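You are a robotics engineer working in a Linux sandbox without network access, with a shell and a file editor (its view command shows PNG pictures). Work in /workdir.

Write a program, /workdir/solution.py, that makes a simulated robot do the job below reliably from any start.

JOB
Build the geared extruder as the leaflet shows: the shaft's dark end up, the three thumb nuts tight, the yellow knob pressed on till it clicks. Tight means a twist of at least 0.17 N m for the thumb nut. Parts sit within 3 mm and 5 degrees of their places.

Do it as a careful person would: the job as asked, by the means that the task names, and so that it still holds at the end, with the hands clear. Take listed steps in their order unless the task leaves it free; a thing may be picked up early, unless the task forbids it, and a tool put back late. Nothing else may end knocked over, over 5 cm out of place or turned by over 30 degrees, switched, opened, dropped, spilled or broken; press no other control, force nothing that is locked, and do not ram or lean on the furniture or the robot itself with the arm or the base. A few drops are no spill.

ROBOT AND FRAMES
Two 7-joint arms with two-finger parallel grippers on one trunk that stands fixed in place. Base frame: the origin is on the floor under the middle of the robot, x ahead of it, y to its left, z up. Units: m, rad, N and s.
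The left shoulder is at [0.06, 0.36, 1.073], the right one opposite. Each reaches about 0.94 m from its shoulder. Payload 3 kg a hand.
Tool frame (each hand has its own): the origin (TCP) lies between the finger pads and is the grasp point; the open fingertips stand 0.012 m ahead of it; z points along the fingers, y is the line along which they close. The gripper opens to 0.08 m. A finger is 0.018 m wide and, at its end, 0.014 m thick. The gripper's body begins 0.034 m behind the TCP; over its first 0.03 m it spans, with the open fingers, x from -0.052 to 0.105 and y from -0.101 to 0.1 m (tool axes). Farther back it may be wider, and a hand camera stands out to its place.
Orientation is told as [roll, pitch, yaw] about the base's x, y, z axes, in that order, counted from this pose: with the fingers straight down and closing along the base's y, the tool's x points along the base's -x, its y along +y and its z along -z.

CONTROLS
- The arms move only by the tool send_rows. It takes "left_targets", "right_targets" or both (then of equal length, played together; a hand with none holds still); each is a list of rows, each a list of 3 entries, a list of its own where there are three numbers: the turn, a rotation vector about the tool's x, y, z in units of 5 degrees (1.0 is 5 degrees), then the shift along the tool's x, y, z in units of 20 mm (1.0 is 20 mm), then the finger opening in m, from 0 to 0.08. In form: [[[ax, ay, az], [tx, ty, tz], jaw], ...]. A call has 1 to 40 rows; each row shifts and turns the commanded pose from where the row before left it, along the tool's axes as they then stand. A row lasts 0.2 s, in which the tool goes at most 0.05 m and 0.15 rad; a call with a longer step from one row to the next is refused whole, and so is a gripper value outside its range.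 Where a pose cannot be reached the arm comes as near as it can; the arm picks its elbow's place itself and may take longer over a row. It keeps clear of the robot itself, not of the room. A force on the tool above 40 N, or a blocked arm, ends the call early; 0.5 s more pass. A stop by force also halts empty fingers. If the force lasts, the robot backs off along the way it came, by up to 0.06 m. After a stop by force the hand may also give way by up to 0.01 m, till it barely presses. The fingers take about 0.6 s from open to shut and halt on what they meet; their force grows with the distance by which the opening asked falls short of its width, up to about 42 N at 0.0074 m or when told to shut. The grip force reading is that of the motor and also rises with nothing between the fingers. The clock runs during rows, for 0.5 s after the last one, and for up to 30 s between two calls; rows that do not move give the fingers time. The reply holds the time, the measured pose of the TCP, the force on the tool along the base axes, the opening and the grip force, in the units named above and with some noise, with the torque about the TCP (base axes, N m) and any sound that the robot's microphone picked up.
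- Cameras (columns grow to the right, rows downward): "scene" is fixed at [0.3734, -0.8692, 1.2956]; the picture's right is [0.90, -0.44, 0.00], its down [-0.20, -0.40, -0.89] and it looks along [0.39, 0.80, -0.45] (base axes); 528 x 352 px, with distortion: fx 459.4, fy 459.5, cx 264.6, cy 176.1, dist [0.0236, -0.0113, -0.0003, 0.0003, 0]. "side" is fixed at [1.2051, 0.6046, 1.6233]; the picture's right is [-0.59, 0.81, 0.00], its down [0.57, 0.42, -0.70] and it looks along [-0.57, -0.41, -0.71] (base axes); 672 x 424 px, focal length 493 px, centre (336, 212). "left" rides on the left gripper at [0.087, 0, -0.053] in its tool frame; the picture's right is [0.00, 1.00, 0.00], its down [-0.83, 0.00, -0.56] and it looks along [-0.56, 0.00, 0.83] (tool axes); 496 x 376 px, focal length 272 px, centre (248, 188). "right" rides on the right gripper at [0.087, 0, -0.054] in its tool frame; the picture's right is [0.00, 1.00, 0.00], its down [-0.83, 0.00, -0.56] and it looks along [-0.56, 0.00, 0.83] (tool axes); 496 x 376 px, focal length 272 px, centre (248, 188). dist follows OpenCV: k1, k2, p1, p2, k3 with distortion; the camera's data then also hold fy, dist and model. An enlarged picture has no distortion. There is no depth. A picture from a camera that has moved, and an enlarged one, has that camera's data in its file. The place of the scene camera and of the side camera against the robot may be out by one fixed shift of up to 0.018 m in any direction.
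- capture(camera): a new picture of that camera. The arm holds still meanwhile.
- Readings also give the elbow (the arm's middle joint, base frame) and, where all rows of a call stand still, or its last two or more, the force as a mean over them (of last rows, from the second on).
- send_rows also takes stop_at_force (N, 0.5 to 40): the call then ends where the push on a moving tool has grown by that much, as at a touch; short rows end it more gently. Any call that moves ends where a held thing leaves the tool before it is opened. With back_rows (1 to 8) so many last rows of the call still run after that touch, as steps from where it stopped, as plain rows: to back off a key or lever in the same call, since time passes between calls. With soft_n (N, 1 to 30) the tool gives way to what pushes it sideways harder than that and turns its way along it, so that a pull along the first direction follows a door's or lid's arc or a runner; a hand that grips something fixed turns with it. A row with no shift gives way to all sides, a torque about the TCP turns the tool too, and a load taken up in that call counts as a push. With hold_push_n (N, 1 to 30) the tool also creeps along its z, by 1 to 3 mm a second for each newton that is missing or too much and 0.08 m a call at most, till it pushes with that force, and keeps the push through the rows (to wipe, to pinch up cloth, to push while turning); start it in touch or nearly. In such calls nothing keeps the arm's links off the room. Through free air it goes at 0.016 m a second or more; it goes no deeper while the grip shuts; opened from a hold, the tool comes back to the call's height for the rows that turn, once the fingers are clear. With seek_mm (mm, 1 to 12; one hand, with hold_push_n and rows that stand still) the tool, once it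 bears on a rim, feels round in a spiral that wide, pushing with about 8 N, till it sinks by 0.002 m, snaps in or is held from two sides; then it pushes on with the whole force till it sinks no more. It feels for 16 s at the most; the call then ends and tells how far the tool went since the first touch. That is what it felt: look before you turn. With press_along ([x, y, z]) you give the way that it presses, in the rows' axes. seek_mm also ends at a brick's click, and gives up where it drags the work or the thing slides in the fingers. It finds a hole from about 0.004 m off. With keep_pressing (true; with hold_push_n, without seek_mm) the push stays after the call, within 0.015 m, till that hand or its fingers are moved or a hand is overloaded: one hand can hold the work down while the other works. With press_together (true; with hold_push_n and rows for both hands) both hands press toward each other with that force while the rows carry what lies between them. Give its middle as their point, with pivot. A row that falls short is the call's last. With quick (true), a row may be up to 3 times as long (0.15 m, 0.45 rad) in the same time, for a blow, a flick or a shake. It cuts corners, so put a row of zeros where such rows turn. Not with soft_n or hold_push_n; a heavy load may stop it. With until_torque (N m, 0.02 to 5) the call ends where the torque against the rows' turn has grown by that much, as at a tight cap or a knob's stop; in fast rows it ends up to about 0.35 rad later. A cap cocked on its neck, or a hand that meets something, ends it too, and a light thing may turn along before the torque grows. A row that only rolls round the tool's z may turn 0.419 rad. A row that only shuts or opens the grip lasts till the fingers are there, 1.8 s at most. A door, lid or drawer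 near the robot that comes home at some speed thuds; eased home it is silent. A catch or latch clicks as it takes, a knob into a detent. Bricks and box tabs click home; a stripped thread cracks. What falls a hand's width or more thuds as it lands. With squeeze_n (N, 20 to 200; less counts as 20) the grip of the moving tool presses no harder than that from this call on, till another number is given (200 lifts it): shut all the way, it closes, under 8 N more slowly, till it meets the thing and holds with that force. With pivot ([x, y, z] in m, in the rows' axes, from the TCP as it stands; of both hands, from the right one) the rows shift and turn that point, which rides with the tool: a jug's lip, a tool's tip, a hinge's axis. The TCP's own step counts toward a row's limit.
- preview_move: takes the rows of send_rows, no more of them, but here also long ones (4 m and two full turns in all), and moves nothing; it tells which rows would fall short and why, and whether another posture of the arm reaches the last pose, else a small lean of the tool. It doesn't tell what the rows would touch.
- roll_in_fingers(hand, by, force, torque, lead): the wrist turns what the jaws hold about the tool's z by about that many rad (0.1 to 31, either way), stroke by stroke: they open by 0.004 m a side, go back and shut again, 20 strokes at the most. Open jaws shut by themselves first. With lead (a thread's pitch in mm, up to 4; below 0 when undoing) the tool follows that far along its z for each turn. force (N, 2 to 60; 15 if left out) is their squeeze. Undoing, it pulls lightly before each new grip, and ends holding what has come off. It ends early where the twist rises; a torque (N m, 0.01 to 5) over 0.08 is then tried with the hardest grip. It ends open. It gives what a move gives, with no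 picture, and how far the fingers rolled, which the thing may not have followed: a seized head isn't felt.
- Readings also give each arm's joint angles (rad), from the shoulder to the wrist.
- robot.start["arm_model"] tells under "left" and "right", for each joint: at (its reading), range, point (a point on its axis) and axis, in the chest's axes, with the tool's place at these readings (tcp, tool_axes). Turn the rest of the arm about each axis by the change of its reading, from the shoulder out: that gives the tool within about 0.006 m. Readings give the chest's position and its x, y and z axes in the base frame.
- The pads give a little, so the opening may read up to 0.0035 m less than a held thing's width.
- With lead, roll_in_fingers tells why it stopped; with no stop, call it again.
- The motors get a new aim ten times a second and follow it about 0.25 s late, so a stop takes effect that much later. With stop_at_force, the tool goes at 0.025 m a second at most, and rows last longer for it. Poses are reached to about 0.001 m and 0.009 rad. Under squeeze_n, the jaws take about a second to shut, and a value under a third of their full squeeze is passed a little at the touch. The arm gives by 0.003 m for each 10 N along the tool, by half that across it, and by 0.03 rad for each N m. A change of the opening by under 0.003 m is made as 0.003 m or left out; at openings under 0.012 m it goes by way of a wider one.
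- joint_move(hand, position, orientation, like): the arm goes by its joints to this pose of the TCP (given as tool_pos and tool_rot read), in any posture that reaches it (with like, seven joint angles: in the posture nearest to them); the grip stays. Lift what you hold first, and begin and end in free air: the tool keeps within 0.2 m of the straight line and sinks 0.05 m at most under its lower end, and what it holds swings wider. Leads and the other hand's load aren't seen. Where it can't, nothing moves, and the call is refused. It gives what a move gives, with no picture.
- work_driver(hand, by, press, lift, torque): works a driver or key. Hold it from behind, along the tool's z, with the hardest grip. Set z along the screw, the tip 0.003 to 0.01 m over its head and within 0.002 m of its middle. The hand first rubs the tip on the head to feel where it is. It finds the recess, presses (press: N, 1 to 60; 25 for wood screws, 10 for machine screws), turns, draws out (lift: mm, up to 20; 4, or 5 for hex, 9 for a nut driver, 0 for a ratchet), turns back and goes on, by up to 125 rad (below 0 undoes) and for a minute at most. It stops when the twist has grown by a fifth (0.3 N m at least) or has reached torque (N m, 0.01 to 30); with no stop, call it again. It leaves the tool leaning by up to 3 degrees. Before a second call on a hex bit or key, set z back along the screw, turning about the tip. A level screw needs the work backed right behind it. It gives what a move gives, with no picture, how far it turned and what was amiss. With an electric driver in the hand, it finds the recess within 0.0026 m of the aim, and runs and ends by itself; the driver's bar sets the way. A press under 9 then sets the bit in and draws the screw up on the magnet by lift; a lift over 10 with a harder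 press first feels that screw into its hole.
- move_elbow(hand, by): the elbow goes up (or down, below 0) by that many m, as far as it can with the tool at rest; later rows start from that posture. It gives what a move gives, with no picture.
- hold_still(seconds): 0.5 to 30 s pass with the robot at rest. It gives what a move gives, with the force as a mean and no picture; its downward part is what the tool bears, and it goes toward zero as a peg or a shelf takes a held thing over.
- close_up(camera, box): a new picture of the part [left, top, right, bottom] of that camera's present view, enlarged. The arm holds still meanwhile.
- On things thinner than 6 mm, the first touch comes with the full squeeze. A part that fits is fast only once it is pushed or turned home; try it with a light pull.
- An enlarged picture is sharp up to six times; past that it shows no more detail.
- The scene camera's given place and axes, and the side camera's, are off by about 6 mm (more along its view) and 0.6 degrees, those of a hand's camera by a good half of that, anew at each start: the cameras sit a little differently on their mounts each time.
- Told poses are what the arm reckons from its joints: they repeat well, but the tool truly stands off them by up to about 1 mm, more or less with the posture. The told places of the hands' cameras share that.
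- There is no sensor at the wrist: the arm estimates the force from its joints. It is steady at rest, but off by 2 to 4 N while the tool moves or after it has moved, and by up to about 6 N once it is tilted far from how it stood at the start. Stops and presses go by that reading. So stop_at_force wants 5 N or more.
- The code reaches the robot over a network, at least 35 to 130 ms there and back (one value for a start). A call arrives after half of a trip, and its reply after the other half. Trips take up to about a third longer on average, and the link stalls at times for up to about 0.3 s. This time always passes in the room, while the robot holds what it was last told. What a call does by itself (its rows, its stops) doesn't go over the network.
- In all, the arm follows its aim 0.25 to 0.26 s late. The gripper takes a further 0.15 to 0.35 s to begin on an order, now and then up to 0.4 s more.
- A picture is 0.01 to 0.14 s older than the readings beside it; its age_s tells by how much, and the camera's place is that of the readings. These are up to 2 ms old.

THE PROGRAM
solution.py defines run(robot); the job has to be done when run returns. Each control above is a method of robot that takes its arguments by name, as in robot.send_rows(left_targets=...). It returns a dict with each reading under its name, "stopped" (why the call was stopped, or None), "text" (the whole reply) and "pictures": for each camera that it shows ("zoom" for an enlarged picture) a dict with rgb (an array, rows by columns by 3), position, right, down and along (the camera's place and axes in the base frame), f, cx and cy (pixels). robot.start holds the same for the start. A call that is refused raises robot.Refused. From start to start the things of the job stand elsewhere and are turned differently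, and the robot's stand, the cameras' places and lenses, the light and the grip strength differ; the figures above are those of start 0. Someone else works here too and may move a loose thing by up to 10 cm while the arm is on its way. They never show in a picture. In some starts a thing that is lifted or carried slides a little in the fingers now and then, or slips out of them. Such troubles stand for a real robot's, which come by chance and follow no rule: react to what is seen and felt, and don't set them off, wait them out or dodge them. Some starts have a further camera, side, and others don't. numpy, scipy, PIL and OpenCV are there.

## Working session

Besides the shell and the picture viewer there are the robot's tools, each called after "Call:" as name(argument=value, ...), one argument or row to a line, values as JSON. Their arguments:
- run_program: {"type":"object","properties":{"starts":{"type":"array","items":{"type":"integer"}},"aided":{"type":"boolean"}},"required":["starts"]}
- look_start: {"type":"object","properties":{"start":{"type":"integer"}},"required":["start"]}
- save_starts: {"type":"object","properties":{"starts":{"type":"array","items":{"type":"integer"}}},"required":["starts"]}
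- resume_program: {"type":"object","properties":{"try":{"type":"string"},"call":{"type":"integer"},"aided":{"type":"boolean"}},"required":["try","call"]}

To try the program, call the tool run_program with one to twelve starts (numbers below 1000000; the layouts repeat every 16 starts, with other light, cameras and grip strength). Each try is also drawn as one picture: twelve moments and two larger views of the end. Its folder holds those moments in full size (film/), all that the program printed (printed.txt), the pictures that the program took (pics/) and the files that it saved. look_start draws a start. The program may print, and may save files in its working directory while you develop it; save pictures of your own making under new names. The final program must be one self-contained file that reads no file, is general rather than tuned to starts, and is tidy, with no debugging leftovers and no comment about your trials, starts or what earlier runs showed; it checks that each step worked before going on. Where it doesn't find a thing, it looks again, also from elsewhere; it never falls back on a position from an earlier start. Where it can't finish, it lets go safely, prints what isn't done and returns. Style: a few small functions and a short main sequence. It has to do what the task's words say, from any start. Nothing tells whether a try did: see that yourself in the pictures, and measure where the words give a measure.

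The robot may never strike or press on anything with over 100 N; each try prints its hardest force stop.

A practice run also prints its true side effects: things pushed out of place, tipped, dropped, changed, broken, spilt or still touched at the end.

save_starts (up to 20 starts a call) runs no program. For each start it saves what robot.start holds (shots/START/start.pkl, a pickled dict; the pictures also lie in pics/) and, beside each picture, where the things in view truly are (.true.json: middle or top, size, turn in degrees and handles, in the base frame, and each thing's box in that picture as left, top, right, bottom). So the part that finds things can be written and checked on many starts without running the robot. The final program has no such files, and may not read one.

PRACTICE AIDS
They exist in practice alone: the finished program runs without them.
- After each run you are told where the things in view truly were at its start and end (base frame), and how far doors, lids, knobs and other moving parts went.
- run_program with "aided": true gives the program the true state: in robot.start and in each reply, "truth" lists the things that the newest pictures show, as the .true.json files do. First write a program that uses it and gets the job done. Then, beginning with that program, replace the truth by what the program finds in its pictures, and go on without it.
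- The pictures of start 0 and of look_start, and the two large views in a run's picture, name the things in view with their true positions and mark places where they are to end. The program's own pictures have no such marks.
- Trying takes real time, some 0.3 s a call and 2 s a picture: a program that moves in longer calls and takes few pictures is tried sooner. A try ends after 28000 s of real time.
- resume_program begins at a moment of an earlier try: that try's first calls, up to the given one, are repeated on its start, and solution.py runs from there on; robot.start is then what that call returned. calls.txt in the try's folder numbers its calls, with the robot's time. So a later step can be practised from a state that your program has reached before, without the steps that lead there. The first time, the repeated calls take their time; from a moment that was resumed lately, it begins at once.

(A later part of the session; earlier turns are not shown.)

```bash
cd /workdir/dev; cat bench.py sight.py
```

```text
from plan import *
from scipy.optimize import least_squares
from dbg import trace  #D

HEADROOM = .085
CUBE = np.array(list(product((-1, 1), repeat=3)))
COARSE = (4, 4, 3, 3, 2, 2, 1, 1, 1, .5, .5, .5, .25, .25, .25, .12, .12)
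FINE = COARSE[5:]
LEANS = np.array([pose(turn=a * Z) @ pose(turn=p * Y) @ FINGERS_DOWN for a, p in product(np.radians(range(0, 360, 15)), np.radians(range(-20, 56, 5)))])
JOLTS = [pose(side * .8 * MM * axis) for axis in (X, Y, Z) for side in (1, -1)]
Hold = namedtuple("Hold", "arm thing offset width")


class Trouble(Exception):
    pass


class Thing:
    def __init__(self, kind, T):
        self.kind, self.T, self.seat, self.failures = kind, T, None, 0

    @property
    def middle(self):
        return apply(self.T, self.kind.shape.middle)

    def extent(self, margin):
        return (apply(self.T, self.kind.cloud[::7])[:, None] + margin * CUBE).reshape(-1, 3)


@cache
def fingers(jaw):
    return shape_of(*[box(*(spans * [[1], [side], [1]] / MM).ravel()) for spans in hand_boxes(jaw)[:len(FINGER) + 1] for side in (1, -1)], spacing=50)


def lookouts(arm, target, distance):
    tools = LEANS.copy()
    cameras = tools @ arm.mount
    tools[:, :3, 3] = target - distance * cameras[:, :3, 2] - cameras[:, :3, 3]
    return tools[arm.strain(tools) < np.inf]


class Bench:
    def __init__(self, robot):
        self.arms = [Arm(robot, "left"), Arm(robot, "right")]
        self.arm, self.base, self.heading, self.hold = None, None, None, None
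        self.things, self.decoys, self.surveys = [], [], 0

    @property
    def board(self):
        return self.base.T if self.heading is None else pose(self.base.T[:3, 3], self.heading)

    def missing(self, kind):
        return kind.count - sum(t.kind is kind for t in self.things)

    def mounted(self, kind):
        return next(t for t in self.things if t.kind is kind and t.seat)

    def standing(self, without=None):
        return [t for t in [self.base, *self.things] if t is not without and not (self.hold and t is self.hold.thing)]

    def room(self, near, without=None):
        return Room(self.board, self.standing(without), near)

    def neighbours(self, thing):
        shapes = [(t.kind.shape, t.T) for t in self.standing(thing)] + [(shape, self.board) for shape in FIXTURES]
        return [(shape, T) for shape, T in shapes if norm(apply(T, shape.middle) - thing.middle) < 1.5 * shape.radius + thing.kind.shape.radius]

    def move_base(self, T):
        for thing in self.things:
            if thing.seat:
                thing.T = T @ inv(self.base.T) @ thing.T
        self.base.T = T

    def aloft(self, arm, tool, extra=0):
        points, floor = apply(tool, hand_corners(arm.jaw)), self.base.T[2, 3] + HEADROOM if self.base else .9
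        if self.hold and self.hold.arm is arm:
            points = np.vstack([points, apply(tool @ self.hold.offset, self.hold.thing.kind.cloud)])
            tops = [apply(t.T, t.kind.cloud)[:, 2].max() for t in self.standing(self.base) if not t.seat]
            low = max([self.base.T[2, 3] - .025, *tops]) + .018
            floor = np.interp(norm((points - self.base.middle)[:, :2], axis=1), (.12, .19), (max(low, floor), low))
        return raised(tool, max(0, (floor + extra - points[:, 2]).max()))

    def fly(self, arm, goal, jaw=None):
        step, pace = (.02, 1) if self.hold else (.06, 3)
        way = [self.aloft(arm, T) for T in [arm.aim, *arm.path(self.aloft(arm, arm.aim), self.aloft(arm, goal), step)]]
        rise, drop = (arm.path(A, B, min(step, .04)) if norm(A - B) > .005 else [] for A, B in ((arm.aim, way[0]), (way[-1], goal)))
        rows = arm.rows(rise + way[:1], pace)
        arm.jaw = jaw or arm.jaw
        stopped = arm.send(rows + arm.rows(way[1:] + way[-1:] * bool(drop) + drop + [goal] * 3, pace), quick=pace > 1)
        if stopped:
            raise Trouble(stopped)

    def park(self, arm):
        rest = arm.posed([.62, .55 * arm.side, 1.02], -Z, np.clip(arm.posture(arm.tool).spin, -2.4, .8))
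        if arm.is_twisted:
            print('   twisted', arm.reading[arm.name + '_joint angles'])  #D
            self.fly(arm, self.aloft(arm, arm.aim, .08))
            arm.untwist(rest)
        if arm.side * arm.tool[1, 3] < .5 or arm.tool[0, 3] > .65:
            self.fly(arm, rest)

    def travel(self, arm, goal, jaw=None):
        for other in self.arms:
            if other is not arm or arm.is_twisted:
                self.park(other)
        self.arm = arm
        self.fly(arm, goal, jaw)

    def view(self, arm, points):
        picture = arm.picture(points)
        view = View(picture, camera_pose(picture) @ arm.trim)
        view.tool = camera_pose(picture) @ inv(arm.mount)
        view.blockers = [(fingers(arm.width), view.tool)]
        if self.hold:
            view.blockers.append((self.hold.thing.kind.shape, view.tool @ self.hold.offset))
        return view

    def look(self, arm, goal, points, jaw=None):
        high = self.aloft(arm, goal)
        step = .42 * norm((high @ arm.mount)[:3, 3] - points.mean(0)) * unit(goal[:3, 1] * (1, 1, 0))
        aside = min(pose(step) @ high, pose(-step) @ high, key=lambda T: min(arm.strain(T), 3) + norm((T - arm.aim)[:3, 3]))
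        views = []
        for tool in (aside, goal):
            self.travel(arm, tool, jaw)
            views.append(self.view(arm, points))
        return views

    def measure(self, thing, views, spread, reach=(0, 0, 0), guesses=None, blurs=FINE):
        def best(starts, blurs):
            return max((fit(views, shape, T, spread, blurs, others, thing.T[:3, 3]) for T in starts), key=lambda found: found[1])

        shape, others = thing.kind.shape, self.neighbours(thing) if thing is not self.base else ()
        guesses = [T @ phase for T in guesses or [thing.T] for phase in thing.kind.phases]
        T, score = best([T for _, T in ranked(views, shape, guesses, reach, max(.6 * MM, reach[0] / 12), others)[:3]], blurs)
        if score < .6:
            T, score = best([T] + [jolt @ T for jolt in JOLTS], FINE[-5:])
        trace(thing, views, T, score, others)  #D
        return T, score

    def base_sights(self, arm):
        tools = lookouts(arm, self.base.middle, .2)
        tools = tools[(self.room(self.base.middle).clearance(tools, .08, .03) > .025) & ((tools @ arm.mount)[:, 2, 2] < -.7)]
        chosen = [tools[np.argmin(arm.posture(tools).spin)]]
        while len(chosen) < 12:
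            apart = np.min([norm((tools - T)[:, :3, 0], axis=1) + 2 * norm((tools - T)[:, :3, 2], axis=1) for T in chosen], 0)
            chosen.append(tools[np.argmax(apart - .2 * arm.strain(tools))])
        chosen[:5] = sorted(chosen[:5], key=lambda T: arm.posture(T).spin, reverse=bool(arm.posture(arm.tool).spin > -.8))
        for tool in chosen:
            self.travel(arm, tool)
            view = self.view(arm, self.base.extent(.01))
            T, score = self.measure(self.base, [view], (.006, .03), (.024, .024, 0), blurs=COARSE)
            if score > .5:
                yield view.T, inv(view.T) @ T

    def calibrate(self, arm):
        sights = list(islice(self.base_sights(arm), 5))
        if len(sights) < 3:
            raise Trouble("the %s camera does not make out the base" % arm.name)

        def misses(x):
            seen = [camera @ pose(x[:3], x[3:6]) @ base for camera, base in sights]
            mean = nudged(self.base.T, x[6:])
            return np.concatenate([np.r_[(T - mean)[:3, 3] / .0005, turn_of(T @ inv(mean)) / .002] for T in seen] + [x[:3] / .003, x[3:6] / .006])

        x = least_squares(misses, np.zeros(12), x_scale=MM, loss="soft_l1").x
        print('  calibration', arm.name, x[:3] / MM, np.degrees(x[3:6]), 'base', x[6:9] / MM, np.degrees(x[9:]), 'rms', misses(x)[:-6].reshape(-1, 6).std(0) * np.repeat([.5, .115], 3))  #D
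        arm.trim = arm.trim @ pose(x[:3], x[3:6])
        self.move_base(nudged(self.base.T, x[6:]))
from bench import *
from scipy.ndimage import gaussian_filter, maximum_filter
from dbg import keep_views  #D

STATIONS = np.arange(-.455, .46, .13)
CELL, CHANCE, SURE = 1.5 * MM, .35, .74
Sighting = namedtuple("Sighting", "weight score T")


def overhead(bench, x, y, z, arm=None):
    arm = arm or bench.arms[int(y <= 0)]
    bench.travel(arm, pose((x, y, z), .14 * Y) @ FINGERS_DOWN, .08)
    return arm


def patch(x0, x1, y, width):
    return np.array(list(product((x0, x1), (y - width / 2, y + width / 2), (.75,))))


def level(x0, x1, y0, y1, z):
    return np.stack(np.broadcast_arrays(*np.meshgrid(np.arange(x0, x1, CELL / MM), np.arange(y0, y1, CELL / MM)), z), -1) * MM


def find_base(bench):
    for y in (-.05, .05, -.2, .2):
        view = bench.view(overhead(bench, .71, y, 1.04), patch(.68, .92, y, .46))
        guesses = [pose((.8, y, .8), a * Z) for a in np.radians(range(-120, -59, 6))]
        starts = ranked([view], BASE.shape, guesses, (.1, .2, 0), 3 * MM)[:3]
        T, score = max((fit([view], BASE.shape, T, (.006, .006, .01, .01, .01, .1), COARSE) for _, T in starts), key=lambda found: found[1])
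        trace(Thing(BASE, T), [view], T, score)  #D
        if score > .5:
            return Thing(BASE, T)
    raise Trouble("the extruder base is not in sight")


def scan(bench):
    views = []
    x, aside = ((.71, 0), (.74, .045), (.68, -.045))[bench.surveys % 3]
    for y in sorted(STATIONS + bench.base.T[1, 3] + aside, key=lambda y: (y < 0, -abs(y))):
        arm = overhead(bench, x, y, 1.04)
        views += [bench.view(arm, patch(x0, x1, y, .3)) for x0, x1 in ((.6, .8), (.76, .97))]
    bench.surveys += 1
    return views


def spots_of(kind, views, floor):
    clue = seen = 0
    for view in views:
        uv = view.project(floor + 4 * MM * Z).astype(np.float32)
        flat = cv2.remap(view.log, uv, None, cv2.INTER_LINEAR, borderMode=cv2.BORDER_REPLICATE)
        slope = (cv2.Sobel(flat, -1, 1, 0) + 1j * cv2.Sobel(flat, -1, 0, 1)) / 8
        energy = (abs(slope) ** 2).sum(2)
        soft = energy + .06 ** 2
        corner = gaussian_filter(energy / soft, 3) - abs(gaussian_filter((slope ** 2).sum(2) / soft, 3))
        clue, seen = clue + corner * view.holds(uv, 8) * np.sqrt(kind.likeness(flat)), seen + view.holds(uv, 8)
    clue = gaussian_filter(clue * (seen > 1) / np.maximum(seen, 1), kind.shape.radius / 3 / CELL)
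    peaks = (clue == maximum_filter(clue, 11)) & (clue > 0)
    return floor[peaks][np.argsort(-clue[peaks])]


def sighting(bench, views, kind, T, blurs, lean=.15, bonus=1):
    others = bench.neighbours(Thing(kind, T))
    T, score = fit(views, kind.shape, T, (.003, .003, .003, lean, lean, .1), blurs, others)
    cloud = apply(inv(bench.board) @ T, kind.cloud)
    sunk = max(depth_in(BOARD[1][None], cloud).max(), TABLE_TOP * MM - cloud[:, 2].min(), cloud[:, 1].max() - LEAFLET)
    colours = np.vstack([v.colours(kind.shape, T) for v in views])
    likeness = kind.likeness(colours.mean(0)) if len(colours) else 0
    score *= np.clip(2.5 - sunk / .0025, 0, 1) * min(1, likeness / .2)
    length = np.mean([v.outline(kind.shape, T, others)[3].sum() for v in views])
    return Sighting(bonus * (score - CHANCE) * length * likeness ** .5, score, T)


def likeliest(sightings):
    return max(sightings, key=lambda s: (s.score > CHANCE, s.weight))


def best_fit(bench, views, kind, guesses, reach):
    blurs = [blur for blur in COARSE if .5 <= blur <= max(1, kind.shape.radius / .011)]
    rough = ranked(views[:3], kind.rough, guesses, (reach, reach, .0105), max(reach / 12, kind.shape.radius / 25))
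    rough = [T for _, T in rough[:10]] + [T for _, T in rough[10:] if tilt_of(T) < .1][:1]
    phased = [ranked(views[:3], kind.shape, T @ kind.phases, (.002, .002, .002), .6 * MM)[0] for T in rough]
    guesses = [T for _, T in sorted(phased, key=lambda found: -found[0])]
    upright = [sighting(bench, views, kind, T, blurs, .001, 1.15) for T in [T for T in guesses if tilt_of(T) < .1][:1]]
    return likeliest(upright + [sighting(bench, views, kind, T, blurs) for T in guesses[:4]])


def locate(bench, views, kind, spot, reach):
    guesses = pose(spot) @ kind.attitudes
    upright = best_fit(bench, views, kind, guesses[abs(guesses[:, 2, 2]) > .99], reach)
    return upright if upright.score > SURE else best_fit(bench, views, kind, guesses, reach)


def end_darkness(view, T):
    facing = unit(apply(inv(T), view.T[:3, 3]) * (1, 1, 0))
    uv = view.project(apply(T, (np.outer((49, 51, 56.5, 58.5), Z) + 3.9 * facing) * MM))
    u, v = np.rint(uv).astype(int).T
    return view.log[v, u].sum(1) @ (1, 1, -1, -1) if view.holds(uv).all() else 0


def examine(bench, thing, views):
    spot = np.r_[thing.middle[:2], max(apply(thing.T, thing.kind.cloud)[:, 2].min(), bench.base.T[2, 3] + BOARD_TOP * MM)]
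    found = locate(bench, views, thing.kind, spot, .009)
    for jolt in [*JOLTS, *JOLTS] if found.score < SURE else ():
        found = likeliest([found, sighting(bench, views, thing.kind, jolt @ found.T, (.25, .25, .25, .25, .5))])
    if thing.kind is SHAFT:
        return found._replace(T=max(found.T, found.T @ pose(SHAFT.height * Z) @ FLIP, key=lambda T: sum(end_darkness(v, T) for v in views)))
    return found


def views_round(bench, thing):
    x, y, _ = thing.middle
    arm, x = bench.arms[int(y <= 0)], min(x, .76)
    stands = [(x - .1, y - .07), (x, y), (x - .1, y + .07)]
    return [bench.view(overhead(bench, *stand, max(bench.base.T[2, 3] + .12, thing.middle[2] + .13), arm), thing.extent(.016))
            for stand in stands[::1 if arm.tool[1, 3] < y else -1]]


def clashes(bench, thing):
    core = .3 * thing.middle + .7 * apply(thing.T, thing.kind.cloud)
    inside = [depth_in(t.kind.shape.planes, apply(inv(t.T), core)).max(0) > 0 for t in bench.standing(thing) if t.kind not in (BASE, COVER)]
    return np.any([np.zeros(len(core)), *inside], 0).mean() > .6 or any(norm(thing.middle - point) < .01 for point in bench.decoys)


def inspect(bench, thing):
    for _ in range(3):
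        before, views = thing.middle, views_round(bench, thing)
        found = examine(bench, thing, views)
        keep_views(thing, views, found, 0, bench.neighbours(thing))  #D
        thing.T = found.T
        if found.score < CHANCE or norm(thing.middle - before) < .006:
            break
    return found.score > .54 and found.weight > 12 and not clashes(bench, thing)


def is_taken(bench, point):
    on_floor = point[2] < bench.base.T[2, 3] - .01
    return on_floor and any(norm((apply(t.T, t.kind.cloud) - point)[:, :2], axis=1).min() < .006 for t in bench.standing())


def sightings(bench, kind, views, spots, rounds):
    for _ in range(rounds):
        spots, found = [spot for spot in spots if not is_taken(bench, spot)], []
        while spots and len(found) < kind.count + 5 and sum(s.score > SURE - .04 and tilt_of(s.T) < .2 for s in found) < bench.missing(kind):
            spot = spots.pop(0)
            near = sorted((v for v in views if v.holds(v.project(spot), 10)), key=lambda v: norm(v.project(spot) - v.centre))[:4]
            if near:
                found.append(locate(bench, near, kind, spot, kind.shape.radius))
        yield from sorted(found, key=lambda s: -s.weight)


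def on_board(bench, kind, views):
    doubtful = []
    for s in sightings(bench, kind, views, spots_of(kind, views, apply(bench.board, level(-520, 520, -200, 152, BOARD_TOP))), 5):
        if s.score > .45:
            yield s
        else:
            doubtful.append(s)
    yield from [s for s in sorted(doubtful, key=lambda s: -s.score) if s.score > .28][:5]


def on_assembly(bench, kind):
    views = views_round(bench, bench.base)
    floors = [spots_of(kind, views, apply(bench.base.T, level(-85, 50, -55, 55, z))) for z in (5, 25, 45)]
    yield from (s for s in sightings(bench, kind, views, [*chain(*zip(*floors))], 3) if s.score > .42)


def survey(bench):
    views = scan(bench)
    keep_views(bench.base, views)  #D
    for kind in KINDS:
        for s in chain(on_board(bench, kind, views), on_assembly(bench, kind)) if bench.missing(kind) else ():
            thing = Thing(kind, s.T)
            if not is_taken(bench, thing.middle) and not clashes(bench, thing) and inspect(bench, thing):
                bench.things.append(thing)
                if not bench.missing(kind):
                    break
```

```bash
cd /workdir/dev; cat -n work.py | sed -n 1,300p
```

```text
     1	from sight import *
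     2	from dbg import note, tell  #D
     3	
     4	Seat = namedtuple("Seat", "kind at entry drops host straddle tight", defaults=(None, None, None))
     5	STEPS = [Seat(BEARING, (0, 0, -6), 0, (4.2,), None, 0),
     6	         Seat(SHAFT, (0, 0, -6), 1, (0,)),
     7	         Seat(GEAR, (0, 0, 1), SHAFT_TOP, (0, 3, 6), SHAFT),
     8	         Seat(PINION, (-35, 0, 1), 21, (0, 2, 4)),
     9	         Seat(ROLLER, (0, 0, 17), SHAFT_TOP, (0, 3, 6, 10), SHAFT),
    10	         Seat(SLEEVE, (0, 0, 28), SHAFT_TOP, (0, 3, 6), SHAFT),
    11	         Seat(SPACER, (-62, 0, 0), POST_TOP, (0, 3, 6)),
    12	         Seat(IDLER, (24, 0, 0), POST_TOP, (0, 3, 6)),
    13	         Seat(BEARING, (19.7, 0, 18.4), 27.9, (7.7,), IDLER, 9.5),
    14	         Seat(COVER, (0, 0, 36.6), POST_TOP, (0, 2, 4)),
    15	         Seat(BEARING, (0, 0, 39.6), SHAFT_TOP, (4,), SHAFT, 10.5, 54.3),
    16	         *[Seat(NUT, (*at, 45.6), POST_TOP, (6,)) for at in POSTS],
    17	         Seat(KNOB, (0, 0, 48.5), SHAFT_TOP, (0,), SHAFT, 0, 51.5)]
    18	THREAD_PITCH, FIRST_TURN, LOBE = MM, np.radians(-55), np.radians(30)
    19	NUT_SQUEEZE, TWIST = 34, .22
    20	RUB = np.c_[np.tile(ring(10), (2, 1)), np.zeros(20)] * np.interp(range(20), (1, 4, 15, 18), (0, 1.4 * MM, 1.4 * MM, 0))[:, None]
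    21	POKES = np.array([pose(turn=pitch * Y + roll * X) @ FINGERS_DOWN @ pose((8 * MM * np.clip(pitch / .1, -1, 1), 0, -FINGERTIP))
    22	                  for pitch, roll in product(np.radians((0, 2, -2, 4, -4, 7, -7, 10, -10)), np.radians((0, 1.5, -1.5, 3, -3)))])
    23	
    24	
    25	def nearest(poses, T):
    26	    return poses[np.argmin(norm((poses - T)[:, :3, :3], axis=(1, 2)))]
    27	
    28	
    29	def heading_of(T):
    30	    return np.arctan2(T[1, 0], T[0, 0])
    31	
    32	
    33	def sideways(v):
    34	    return v * (1, 1, 0)
    35	
    36	
    37	def seat_pose(bench, seat):
    38	    spin = 0
    39	    if seat.kind is PINION:
    40	        gear = heading_of(inv(bench.base.T) @ bench.mounted(GEAR).T)
    41	        spin = ((np.pi - gear) * len(GEAR.spins) - np.pi) / len(PINION.spins)
    42	    return bench.base.T @ pose(np.array(seat.at) * MM, spin * Z)
    43	
    44	
    45	def seat_goals(bench, seat):
    46	    goals = np.vstack([raised(seat_pose(bench, seat) @ seat.kind.spins, h * MM) for h in seat.drops])
    47	    return goals, np.repeat(np.linspace(0, 1.4, len(seat.drops)) ** 2, len(seat.kind.spins)), FIRST_TURN if seat.kind is NUT else 0
    48	
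    49	
    50	def plan_move(bench, thing, T, goals, costs, twist=0):
    51	    here, there = (bench.room(apply(P, thing.kind.shape.middle), thing) for P in (T, goals[0]))
    52	    return best_plan(bench.arms, thing.kind, alike(thing.kind, T), here, goals, costs, there, twist)
    53	
    54	
    55	def free_spot(bench, thing):
    56	    spots = apply(bench.board, np.array([(x, -152, TABLE_TOP) for x in range(-200, 201, 10)]) * MM)
    57	    taken = np.vstack([*(apply(t.T, t.kind.cloud) for t in bench.standing(thing)), *bench.decoys])
    58	    space = norm(spots[:, None, :2] - taken[:, :2], axis=2).min(1)
    59	    return spots[np.argmax(np.minimum(space, .06 + thing.kind.shape.radius) - .05 * abs(spots[:, 1] - thing.middle[1]))]
    60	
    61	
    62	def plan_to_table(bench, thing, spot):
    63	    kind = thing.kind
    64	    top = thing.T[:3, 2] * (np.sign(thing.T[2, 2]) if kind.reversible else 1)
    65	    tilt, squared = np.arccos(np.clip(top[2], -1, 1)), pose(turn=-np.radians(kind.grips[0].heading) * Z)
    66	    leans = {share * kind.tipping: 9 * share ** 2 for share in (.8, .55, .3, 0) if share == 0 or tilt > .3}
    67	    if tilt > 2.1:
    68	        leans.update({lean: 8 + 3 * lean for lean in (1.35, 1.6, 1.72, 1.84)})
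    69	    elif tilt > .5 and unit(top[:2])[0] > -.8:
    70	        leans[tilt] = 10
    71	    goals, costs = [], []
    72	    for (lean, cost), side in product(leans.items(), (1, -1)):
    73	        poses = pose(spot) @ rotations(24) @ kind.resting(pose(turn=side * lean * Y) @ squared)
    74	        if cost > 8:
    75	            cost = cost + 8 * (1 + unit(poses[:, :2, 2])[:, 0])
    76	        elif len(kind.spins) == 1:
    77	            cost = cost + 1 - poses[:, :3, 0] @ bench.base.T[:3, 0]
    78	        goals += list(poses)
    79	        costs += list(cost + np.zeros(24))
    80	    return plan_move(bench, thing, thing.T, np.array(goals), np.array(costs))
    81	
    82	
    83	def plan_to_fetch(bench, thing, spot):
    84	    points = apply(thing.T, thing.kind.shape.points)
    85	    foot = pose(np.r_[thing.middle[:2], points[:, 2].min()])
    86	    points = apply(inv(foot), points) / MM
    87	    radius, height = norm(points[:, :2], axis=1).max(), points[:, 2].max()
    88	    lump = Kind("lump", (0, 0, 0), tube(radius, 0, height), grips=[(0, 0, 0, .7 * height, 2 * radius, 0)])
    89	    plan = best_plan(bench.arms, lump, foot @ lump.spins, bench.room(thing.middle, thing), pose(spot) @ lump.spins, 0, bench.room(spot, thing))
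    90	    if plan:
    91	        inside = inv(plan.start) @ thing.T
    92	        return plan._replace(grasp=plan.grasp._replace(tool=inv(inside) @ plan.grasp.tool), start=thing.T, goal=plan.goal @ inside)
    93	
    94	
    95	def choose_plan(bench, thing, seat):
    96	    direct = plan_move(bench, thing, thing.T, *seat_goals(bench, seat))
    97	    if direct and direct.cost < 7:
    98	        return direct, True
    99	    spot = free_spot(bench, thing)
   100	    later, first = plan_move(bench, thing, pose(spot, bench.base.T[:3, :3]), *seat_goals(bench, seat)), plan_to_table(bench, thing, spot)
   101	    print('   costs', [p and round(float(p.cost), 1) for p in (direct, later, first)])  #D
   102	    if direct and not (first and later and later.cost + first.cost / 2 + 2 < direct.cost):
   103	        return direct, True
   104	    first = first or plan_to_fetch(bench, thing, spot)
   105	    if not first:
   106	        raise Trouble("no way to take it")
   107	    return first, False
   108	
   109	
   110	def best_goal(bench, goals, costs, twist=0, like=None):
   111	    """The goal that the held part is brought to most easily, or None."""
   112	    arm, thing, offset, width = bench.hold
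   113	    tools = goals @ inv(offset)
   114	    costs = costs + effort(arm, tools, .55, twist) + (0 if like is None else 4 * norm((tools - like)[:, :3, :3], axis=(1, 2)))
   115	    k = bench.room(goals[0, :3, 3]).cheapest(tools, width + 2 * GAP, costs, 60, .2 * MM)[1]
   116	    return None if k is None else goals[k]
   117	
   118	
   119	def height_over(arm, goal):
   120	    return (arm.tool - goal)[2, 3]
   121	
   122	
   123	def glide(arm, goal, careful=(0,), lean=np.zeros(3), force=8):
   124	    poses, left = [], max(1e-6, (arm.aim - goal)[2, 3])
   125	    while left > 0:
   126	        left -= MM if any(-3 * MM < left - h < 5 * MM for h in careful) else 4 * MM
   127	        poses.append(pose((Z + lean) * max(left, 0)) @ goal)
   128	    stopped = arm.send(arm.rows(poses), stop_at_force=force)
   129	    if not stopped and norm((arm.tool - goal)[:2, 3]) > 4 * MM:
   130	        raise Trouble("the arm does not get there")
   131	    return stopped
   132	
   133	
   134	def line_up(arm, goal, height, lean=np.zeros(3)):
   135	    for left in height + MM * np.arange(7, 1, -1):
   136	        T = pose((Z + lean) * left) @ goal
   137	        if glide(arm, T, ()) or norm((arm.tool - T)[:2, 3]) < .25 * MM:
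   138	            break
   139	    note(arm, 'lined %d' % round((left - height) / MM), T)  #D
   140	
   141	
   142	def rise(arm, height, force=20):
   143	    return arm.move(raised(arm.aim, height), step=.004, stop_at_force=force)
   144	
   145	
   146	def is_held(bench):
   147	    return bench.hold.arm.width > bench.hold.width - .0045
   148	
   149	
   150	def check_grip(bench):
   151	    if not is_held(bench):
   152	        raise Trouble("it is not in the fingers")
   153	
   154	
   155	def above(tool, jaw, room):
   156	    heights = np.arange(.04, .13, .015)
   157	    clear = room.clearance(np.array([raised(tool, h) for h in heights]), jaw) > .004
   158	    return raised(tool, max(heights[1:][~clear[:-1]], default=heights[0]))
   159	
   160	
   161	def pick(bench, thing, plan):
   162	    arm, grasp, room = plan.arm, plan.grasp, bench.room(thing.middle, thing)
   163	    wide = min(.08, grasp.width + .04)
   164	    views = bench.look(arm, above(plan.start @ grasp.tool, wide, room), thing.extent(.008), wide)
   165	    T, score = bench.measure(thing, views, (.002, .002, .001, .02, .02, .1), (.006, .006, 0))
   166	    if score < .3:
   167	        raise Trouble("it is not where it was")
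   168	    thing.T, thing.seat, start = T, None, nearest(alike(thing.kind, T), plan.start)
   169	    tool = start @ grasp.tool
   170	    jaws = np.minimum(.08, grasp.width + 2 * GAP + np.arange(4) * 2 * MM)
   171	    arm.jaw = float(max(jaws, key=lambda jaw: min(room.clearance(tool[None], jaw)[0], 2 * MM) + jaw / 100))
   172	    arm.move(raised(tool, max(.03, height_over(arm, tool) - .01)))
   173	    glide(arm, tool)
   174	    note(arm, 'at grasp', tool)  #D
   175	    if height_over(arm, tool) > 2.5 * MM:
   176	        raise Trouble("the fingers cannot get round it")
   177	    miss = apply(inv(arm.tool), tool[:3, 3]) * (1, 0, 1)
   178	    arm.grip(0, squeeze_n=200)
   179	    bench.hold = Hold(arm, thing, pose(miss) @ inv(grasp.tool), np.clip(arm.width + .0035, .0075, grasp.width))
   180	    rise(arm, .02, 25)
   181	    note(arm, 'lifted', tool)  #D
   182	    check_grip(bench)
   183	
   184	
   185	def check_hold(bench):
   186	    arm, thing, offset, _ = bench.hold
   187	    check_grip(bench)
   188	    thing.T = arm.tool @ offset
   189	    view = bench.view(arm, thing.extent(.008))
   190	    thing.T, lean = view.tool @ offset, .003 if thing.kind.reversible or thing.kind is NUT else .015
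   191	    slides = [raised(thing.T, h * MM) for h in (-7, -4, -1, 1)]
   192	    T, score = bench.measure(thing, [view], (.0004, .0004, .0004, lean, lean, .1), (.0015,) * 3, slides)
   193	    print('   in hand', (inv(view.tool) @ T - offset)[:3, 3] / MM, np.degrees(turn_of(inv(view.tool) @ T @ inv(offset))))  #D
   194	    if score > .2:
   195	        thing.T, bench.hold = T, bench.hold._replace(offset=inv(view.tool) @ T)
   196	
   197	
   198	def release(bench, opening=2 * GAP):
   199	    arm, thing, offset, width = bench.hold
   200	    thing.T, bench.hold = arm.tool @ offset, None
   201	    arm.grip(width + opening)
   202	    rise(arm, .03, 15)
   203	
   204	
   205	def set_down(bench, goal):
   206	    arm, _, offset, _ = bench.hold
   207	    bench.travel(arm, raised(goal, .025) @ inv(offset))
   208	    glide(arm, raised(goal, -.0005) @ inv(offset))
   209	    note(arm, 'set down', goal @ inv(offset))  #D
   210	    check_grip(bench)
   211	    release(bench, .012)
   212	
   213	
   214	def track_base(bench, views):
   215	    base = bench.base.T
   216	    fixed = [t for t in bench.things if t.seat and t.kind in (IDLER, COVER)]
   217	    whole = joined([(t.kind.shape, inv(base) @ t.T) for t in [bench.base, *fixed]])
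   218	    others = [(t.kind.shape, t.T) for t in bench.standing(bench.base) if t not in fixed and norm(t.middle - bench.base.middle) < .09]
   219	    searches = (((.005, .005, 0), [0], (.002, .002, .0004, .004, .004, .02), FINE),
   220	                ((.03, .03, .0035), range(-12, 13, 3), (.003, .03), COARSE[4:]))
   221	    for reach, turns, spread, blurs in searches:
   222	        guesses = [base @ pose(turn=np.radians(a) * Z) for a in turns]
   223	        start = ranked(views, whole, guesses, reach, max(.6 * MM, reach[0] / 18), others)[0][1]
   224	        poses, scores = zip(*(fit([view], whole, start, spread, blurs, others) for view in views))
   225	        if np.mean(scores) > .42:
   226	            break
   227	        trace(bench.base, views, poses[-1], np.mean(scores), others, whole)  #D
   228	    else:
   229	        raise Trouble("the base is not where it was")
   230	    for view, T in zip(views, poses):
   231	        view.shift(poses[-1] @ inv(T))
   232	    trace(bench.base, views, poses[-1], np.mean(scores), others, whole)  #D
   233	    bench.move_base(poses[-1])
   234	    for thing in fixed:
   235	        thing.T = fit(views, thing.kind.shape, thing.T, (.0003, .0003, .0001, .002, .002, .01), FINE[3:], bench.neighbours(thing))[0]
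   236	
   237	
   238	def look_at_base(bench, arm, tool, jaw=None):
   239	    views = bench.look(arm, bench.aloft(arm, tool), bench.base.extent(.004), jaw)
   240	    track_base(bench, views)
   241	    return views
   242	
   243	
   244	def offset_of(bench, host, point):
   245	    """How far a mounted part has carried this point of the base's frame to the side."""
   246	    nominal = apply(inv(pose(np.array(host.seat.at) * MM)), np.array(point) * MM)
   247	    return sideways(apply(host.T, nominal) - apply(bench.base.T, np.array(point) * MM))
   248	
   249	
   250	def lean_of(bench, seat, views):
   251	    if not seat.host:
   252	        return np.zeros(3)
   253	    host = bench.mounted(seat.host)
   254	    T, score = bench.measure(host, views, (.0002, .03) if seat.host is SHAFT else (.0005, .01))
   255	    host.T = T if score > .35 else host.T
   256	    return offset_of(bench, host, (*seat.at[:2], seat.entry)) / (seat.entry * MM)
   257	
   258	
   259	def feel_round(arm, depths, axis, wobble):
   260	    centre, turns = arm.aim, np.sqrt(np.arange(1, 29) / 3.5)
   261	    spiral = np.c_[.9 * MM * turns * np.cos(2 * np.pi * turns), .9 * MM * turns * np.sin(2 * np.pi * turns), wobble * np.sin(np.arange(28))]
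   262	    arm.press(9)
   263	    for stretch, depth in zip(np.split(spiral, 7), depths):
   264	        note(arm, 'feel', centre)  #D
   265	        if arm.tool[2, 3] < depth:
   266	            return True
   267	        arm.press(6, [pose((x, y, (arm.aim - centre)[2, 3])) @ turned(centre, angle, axis) for x, y, angle in stretch])
   268	    if arm.tool[2, 3] > depths[-1]:
   269	        arm.move(raised(centre, height_over(arm, centre) + .3 * MM))
   270	        return False
   271	    return True
   272	
   273	
   274	def slide_down(bench, goal, entry, lean):
   275	    arm, thing, offset, _ = bench.hold
   276	    tool, slack = goal @ inv(offset), 3.5 * MM if thing.kind is NUT else np.clip(.55 * entry, .8 * MM, 2 * MM)
   277	    wobble = {PINION: .25, IDLER: .02, COVER: .02}.get(thing.kind, 0)
   278	    line_up(arm, tool, entry, lean)
   279	    for _ in range(4):
   280	        glide(arm, raised(tool, -.4 * MM), (0, entry), lean)
   281	        note(arm, 'slid', tool)  #D
   282	        check_grip(bench)
   283	        depths = np.maximum(arm.tool[2, 3] - 3 * MM, tool[2, 3] + slack * np.array([.6, .6, 1, 1, 1, 1, 1]))
   284	        if arm.tool[2, 3] > depths[0] and not feel_round(arm, depths, goal[:3, 3], wobble) or height_over(arm, tool) < slack:
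   285	            break
   286	        tool = pose(-(Z + lean) * height_over(arm, tool)) @ arm.tool
   287	    return height_over(arm, tool) < max(slack, entry - 5 * MM)
   288	
   289	
   290	def insert(bench, goal, seat):
   291	    arm = bench.hold.arm
   292	    for _ in range(3):
   293	        views = look_at_base(bench, arm, goal @ inv(bench.hold.offset))
   294	        lean = lean_of(bench, seat, views)
   295	        check_hold(bench)
   296	        goal = best_goal(bench, *seat_goals(bench, seat), like=arm.aim)
   297	        if goal is None:
   298	            raise Trouble("it has turned in the fingers")
   299	        height = (inv(bench.base.T) @ goal)[2, 3]
   300	        rest = seat.tight * MM if seat.tight else height
```

```bash
cd /workdir/dev; cat -n work.py | sed -n 300,545p; cat main.py; cat build.py; cat stub.py; cat ed.py
```

```text
   300	        rest = seat.tight * MM if seat.tight else height
   301	        target = pose((rest - height) * Z + lean * rest) @ goal
   302	        print('   lean', lean * seat.entry, 'drop %.1f' % (height / MM - seat.at[2]))  #D
   303	        bench.travel(arm, bench.aloft(arm, target @ inv(bench.hold.offset)))
   304	        if slide_down(bench, target, seat.entry * MM - rest, lean) or seat.entry == 0:
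   305	            return
   306	        if rise(arm, .02, 15) and is_held(bench):
   307	            return
   308	    raise Trouble("it does not slide on")
   309	
   310	
   311	def fasten(bench, seat):
   312	    arm, thing, offset, _ = bench.hold
   313	    axis = (arm.tool @ offset)[:3, 3]
   314	    if seat.kind is NUT:
   315	        arm.press(4, [turned(arm.tool, a, axis) for a in np.linspace(0, FIRST_TURN, 12)])
   316	        note(arm, 'started', seat_pose(bench, seat) @ inv(offset))  #D
   317	    if seat.tight:
   318	        centre = seat_pose(bench, seat)[:3, 3] + offset_of(bench, bench.mounted(COVER), seat.at)
   319	        arm.move(pose(sideways(centre - axis) * (seat.kind is BEARING)) @ arm.tool)
   320	        arm.shove(27, 9 * MM if seat.kind is BEARING else 0)
   321	        note(arm, 'shoved', pose(centre - (arm.tool @ offset)[:3, 3]) @ arm.tool)  #D
   322	    release(bench)
   323	
   324	
   325	def misfit(bench, thing, seat):
   326	    """How far a part stands beside its seat and above it, and its tilt."""
   327	    T = inv(bench.base.T) @ thing.T
   328	    T = T @ pose(thing.kind.height * Z) @ FLIP if thing.kind.reversible and T[2, 2] < 0 else T
   329	    off = T[:3, 3] - np.array(seat.at) * MM
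   330	    turn = abs(heading_of(T)) if len(thing.kind.spins) == 1 else 0
   331	    return norm(off[:2]), off[2], max(tilt_of(T), turn)
   332	
   333	
   334	def is_started(bench, thing, seat):
   335	    beside, proud, tilt = misfit(bench, thing, seat)
   336	    room = (seat.entry - seat.at[2] + 2.5) * MM if seat.straddle is not None or seat.kind is NUT else 2.4 * MM
   337	    return beside < 3.5 * MM and -2.4 * MM < proud < room and tilt < .25
   338	
   339	
   340	def look_at_seat(bench, thing, seat):
   341	    arm, home = bench.arm, seat_pose(bench, seat)
   342	    if not seat.kind.reversible and len(seat.kind.spins) > 1:
   343	        home = home @ pose(turn=heading_of(inv(home) @ thing.T) * Z)
   344	    thing.T, thing.seat = home, seat
   345	    views = look_at_base(bench, arm, pose(home[:3, 3], arm.aim[:3, :3]), .07)
   346	    guesses = [raised(thing.T, h * MM) for h in np.arange(0, seat.entry - seat.at[2] + 2, 3)]
   347	    thing.T, score = bench.measure(thing, views, (.001, .001, .003, .05, .05, .1), (.003, .003, .0015), guesses)
   348	    print('   seated at', (inv(bench.base.T) @ thing.T)[:3, 3] / MM - seat.at)  #D
   349	    if score < .45 or not is_started(bench, thing, seat):
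   350	        raise Trouble("it is not in its place")
   351	    return misfit(bench, thing, seat)[1]
   352	
   353	
   354	def plan_push(bench, thing, seat):
   355	    top = raised(seat_pose(bench, seat), thing.kind.height)
   356	    tools = (top @ rotations(48)[:, None] @ POKES).reshape(-1, 4, 4)
   357	    room, rolled = bench.room(top[:3, 3], thing), (tools[:, 2, 1] / .03) ** 2
   358	    options = [(*room.cheapest(raised(tools, 2.5 * MM), seat.straddle * MM, effort(arm, tools, .15) + rolled, 60, .2 * MM), arm) for arm in bench.arms]
   359	    cost, k, arm = min(options, key=lambda option: option[0])
   360	    if k is None:
   361	        raise Trouble("no way to press it")
   362	    print('   push', arm.name, 'cost %.1f' % cost, 'pitch %.0f roll %.1f' % (np.degrees(np.arcsin(tools[k][2, 0])), np.degrees(tools[k][2, 1])), 'stretch %.3f' % arm.posture(tools[k])[0])  #D
   363	    return arm, inv(bench.base.T) @ tools[k]
   364	
   365	
   366	def push_home(bench, thing, seat, force):
   367	    arm, local = plan_push(bench, thing, seat)
   368	    views = look_at_base(bench, arm, bench.base.T @ local, .07)
   369	    thing.T = bench.measure(thing, views, (.001, .03))[0]
   370	    host = bench.mounted(IDLER if seat.host is IDLER else COVER) if seat.host else None
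   371	    tool = pose(offset_of(bench, host, seat.at) if host else np.zeros(3)) @ bench.base.T @ local
   372	    astray = thing.middle - apply(tool @ inv(local), np.array(seat.at) * MM + thing.kind.shape.middle)
   373	    arm.grip(seat.straddle * MM, squeeze_n=20)
   374	    landing, tip = pose(astray - .5 * MM * Z) @ tool, max(0, (seat.entry - seat.at[2]) * MM - thing.kind.height - astray[2])
   375	    line_up(arm, landing, tip + MM)
   376	    glide(arm, landing, (0, tip))
   377	    note(arm, 'landed', tool)  #D
   378	    rub = [arm.braced(pose(swing - share * sideways(astray)) @ arm.aim, 11 * share) for swing, share in zip(RUB, [.3, .6] + [1] * len(RUB))]
   379	    arm.press(12, [arm.aim] * 2 + rub)
   380	    note(arm, 'rubbed', tool)  #D
   381	    arm.shove(force, height_over(arm, tool) / 2)
   382	    note(arm, 'pushed', tool)  #D
   383	    arm.move(raised(arm.aim, .04), step=.008)
   384	
   385	
   386	def widest_stroke(bench, thing, seat):
   387	    home, room, best = seat_pose(bench, seat), bench.room(thing.middle, thing), (-np.inf,)
   388	    for pitch, arm in product(PITCHES[abs(PITCHES) < .55], bench.arms):
   389	        deep = [g for g in grasps_of(NUT, NUT.grips[0], pitch) if apply(g.tool, FINGERTIP * Z)[2] < 7 * MM]
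   390	        for grasp in deep[:6]:
   391	            tools = home @ rotations(36) @ grasp.tool
   392	            free = arm.strain(tools) < .6
   393	            if free.any():
   394	                free[free] = room.clearance(tools[free], grasp.width + 8 * MM) > 1.5 * MM
   395	            for last in range(36):
   396	                steps = min(np.argmin(np.r_[np.roll(free, -last), False]) - 1, 23)
   397	                merit = steps - grasp.cost - (pitch / .25) ** 2
   398	                if merit > best[0]:
   399	                    best = merit, arm, grasp, (last + steps) * LOBE / 3, steps * LOBE / 3
   400	    return best[1:]
   401	
   402	
   403	def stroke(arm, first, axis, angle, jaw):
   404	    sweep = [turned(first, a, axis) for a in np.linspace(0, -angle, int(angle / .28) + 2)]
   405	    arm.aim = pose(.7 * (arm.tool - arm.aim)[:3, 3]) @ arm.aim
   406	    centring = arm.rows(sweep[:1], 3)
   407	    for arm.jaw, before, poses in ((0., centring, sweep[1:]), (jaw, [], sweep[-2::-1])):
   408	        stopped = arm.send(before + [STILL + [arm.jaw]] + arm.rows(poses, 3), quick=True, squeeze_n=NUT_SQUEEZE, steer=False)
   409	        if not arm.jaw and arm.width < NUT.grips[0].width * MM - .0055:
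   410	            raise Trouble("the fingers missed the nut")
   411	        if stopped and arm.jaw:
   412	            arm.move(first)
   413	    note(arm, 'stroked', first)  #D
   414	
   415	
   416	def screw_down(bench, thing, seat):
   417	    arm, grasp, start, span = widest_stroke(bench, thing, seat)
   418	    print('   strokes', arm.name, 'span %.0f' % np.degrees(span), 'pitch %.0f' % np.degrees(np.pi - tilt_of(grasp.tool)), grasp.tool[:3, 3] / MM)  #D
   419	    jaw, seen = grasp.width + .008, []
   420	    look_at_base(bench, arm, seat_pose(bench, seat) @ pose(turn=start * Z) @ grasp.tool, jaw)
   421	    for _ in range(30):
   422	        home = seat_pose(bench, seat)
   423	        thing.T[:2, 3] = home[:2, 3]
   424	        thing.T, score = bench.measure(thing, [bench.view(arm, thing.extent(.008))], (.0004, .0004, .002, .01, .01, .2), (0, 0, .003))
   425	        proud, turn = (thing.T - home)[2, 3], (start - heading_of(inv(home) @ thing.T)) % LOBE
   426	        tell('nut', proud / MM, np.degrees(turn), score, (thing.T - home)[:2, 3] / MM, arm)  #D
   427	        if score < .3:
   428	            raise Trouble("the nut is not on its post")
   429	        seen.append((turn * 2 * np.pi / LOBE, proud))
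   430	        turns, rises = np.diff(seen[-3:], axis=0).T
   431	        if len(seen) > 2 and np.cos(turns).min() > .3 and rises.sum() > -.5 * MM:
   432	            return rise(arm, .03)
   433	        first, angle = home @ pose(turn=(start - turn) * Z) @ grasp.tool, max(LOBE, (span - turn) // LOBE * LOBE)
   434	        if glide(arm, first) and height_over(arm, first) > 3 * MM:
   435	            raise Trouble("the fingers cannot get round the nut")
   436	        for _ in range(int(np.clip(proud / THREAD_PITCH * 2 * np.pi / angle, 1, 4)) - 1):
   437	            stroke(arm, first, home[:3, 3], angle, jaw)
   438	        stroke(arm, first, home[:3, 3], max(1.5 * LOBE, angle - LOBE / 2), jaw)
   439	        track_base(bench, [bench.view(arm, bench.base.extent(.004))])
   440	    raise Trouble("the nut turns without getting tight")
   441	
   442	
   443	def finish(bench, thing, seat, clicks):
   444	    proud = look_at_seat(bench, thing, seat)
   445	    if seat.kind is NUT:
   446	        screw_down(bench, thing, seat)
   447	        proud = look_at_seat(bench, thing, seat)
   448	    for force in (28, 33, 37, 37) if seat.straddle is not None else ():
   449	        if proud > 1.25 * MM or seat.kind is KNOB and clicks == sum(arm.clicks for arm in bench.arms):
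   450	            push_home(bench, thing, seat, force)
   451	            proud = look_at_seat(bench, thing, seat)
   452	    if proud > 2.4 * MM:
   453	        raise Trouble("it stands %.0f mm proud" % (proud / MM))
   454	
   455	
   456	def bring(bench, thing, seat):
   457	    for _ in range(5):
   458	        plan, direct = choose_plan(bench, thing, seat)
   459	        tell('plan', plan, direct, bench, thing)  #D
   460	        pick(bench, thing, plan)
   461	        if direct:
   462	            insert(bench, plan.goal, seat)
   463	            return fasten(bench, seat)
   464	        set_down(bench, plan.goal)
   465	        if tilt_of(plan.goal) > .1 and not inspect(bench, thing):
   466	            break
   467	    raise Trouble("it does not come to stand upright")
   468	
   469	
   470	def put_aside(bench):
   471	    arm, thing, offset, _ = bench.hold
   472	    spot, held = pose(free_spot(bench, thing)), thing.kind.resting(arm.tool @ offset)
   473	    goals = np.vstack([spot @ rotations(24) @ T for T in (thing.kind.resting(np.eye(4)), held)])
   474	    goal = best_goal(bench, goals, np.repeat((0, 10), 24), like=arm.aim)
   475	    set_down(bench, spot @ held if goal is None else goal)
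   476	
   477	
   478	def let_go(bench):
   479	    if bench.hold and is_held(bench):
   480	        with suppress(Trouble):
   481	            put_aside(bench)
   482	    if bench.hold:
   483	        arm, thing, offset, _ = bench.hold
   484	        drop = bench.base.T[2, 3] + BOARD_TOP * MM - apply(arm.tool @ offset, thing.kind.cloud)[:, 2].min()
   485	        if is_held(bench):
   486	            arm.move(raised(arm.aim, drop - .01), step=.004, stop_at_force=8)
   487	            release(bench)
   488	        else:
   489	            thing.T, bench.hold = raised(arm.tool @ offset, drop if drop < -.03 else 0), None
   490	    for arm in bench.arms:
   491	        if arm.jaw < arm.width - .002:
   492	            arm.grip(arm.width + .006)
   493	
   494	
   495	def find_again(bench, thing):
   496	    thing.seat, before = None, thing.middle
   497	    if not inspect(bench, thing):
   498	        return bench.things.remove(thing)
   499	    thing.failures = thing.failures + 1 if norm(thing.middle - before) < .003 else 0
   500	    if thing.failures > 2:
   501	        bench.things.remove(thing)
   502	        bench.decoys.append(thing.middle)
   503	
   504	
   505	def next_part(bench, seat):
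   506	    for _ in range(3):
   507	        if bench.missing(seat.kind):
   508	            survey(bench)
   509	        loose = [t for t in bench.things if t.kind is seat.kind and not t.seat]
   510	        if loose:
   511	            return min(loose, key=lambda t: norm(t.middle - seat_pose(bench, seat)[:3, 3]))
   512	        bench.decoys.clear()
   513	
   514	
   515	def mount(bench, seat, tries=8):
   516	    thing, clicks = None, sum(arm.clicks for arm in bench.arms)
   517	    for _ in range(tries):
   518	        try:
   519	            let_go(bench)
   520	            if thing in bench.things:
   521	                track_base(bench, views_round(bench, bench.base))
   522	                find_again(bench, thing)
   523	            thing = next_part(bench, seat)
   524	            if not thing:
   525	                break
   526	            if not is_started(bench, thing, seat):
   527	                bring(bench, thing, seat)
   528	            return finish(bench, thing, seat, clicks)
   529	        except Trouble as trouble:
   530	            print("The %s: %s." % (seat.kind.name, trouble))
   531	    raise Trouble("the %s %s" % (seat.kind.name, "could not be mounted" if thing else "is not in sight"))
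   532	
   533	
   534	def get_ready(bench):
   535	    bench.base = find_base(bench)
   536	    for arm in bench.arms[::-1]:
   537	        bench.calibrate(arm)
   538	    bench.heading = bench.base.T[:3, :3]
   539	    survey(bench)
from work import *


def stand_back(bench):
    with suppress(Trouble):
        let_go(bench)
    for arm in bench.arms:
        with suppress(Trouble):
            bench.park(arm)


def run(robot):
    bench, left = Bench(robot), list(STEPS)
    try:
        get_ready(bench)
        while left:
            mount(bench, left[0])
            left.pop(0)
        print("The extruder is built.")
    except (Trouble, robot.Refused) as trouble:
        print("Stopped: %s. Not mounted: %s." % (trouble, ", ".join(seat.kind.name for seat in left)))
    stand_back(bench)
import re,sys
mods='geo arm kit plan bench sight work main'.split(); parts=[]
for m in mods:
    L=[l for l in open('/workdir/dev/%s.py'%m).read().splitlines() if not l.endswith('#D') and not re.match(r'from (%s) import \*'%'|'.join(mods),l)]
    parts.append('\n'.join(L).strip('\n'))
open(sys.argv[1],'w').write('\n\n\n'.join(parts)+'\n')
import sys; sys.path.insert(0,'/workdir/dev')
from dbg import drive
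def run(robot):
    drive(robot, tries=8, minutes=170)
def sub(p,a,b):
    s=open(p).read(); assert s.count(a)==1,(p,a,s.count(a)); open(p,'w').write(s.replace(a,b))
def between(p,a,b,new):
    s=open(p).read(); i=s.index(a); j=s.index(b,i) if b else len(s); open(p,'w').write(s[:i]+new+s[j:])
```

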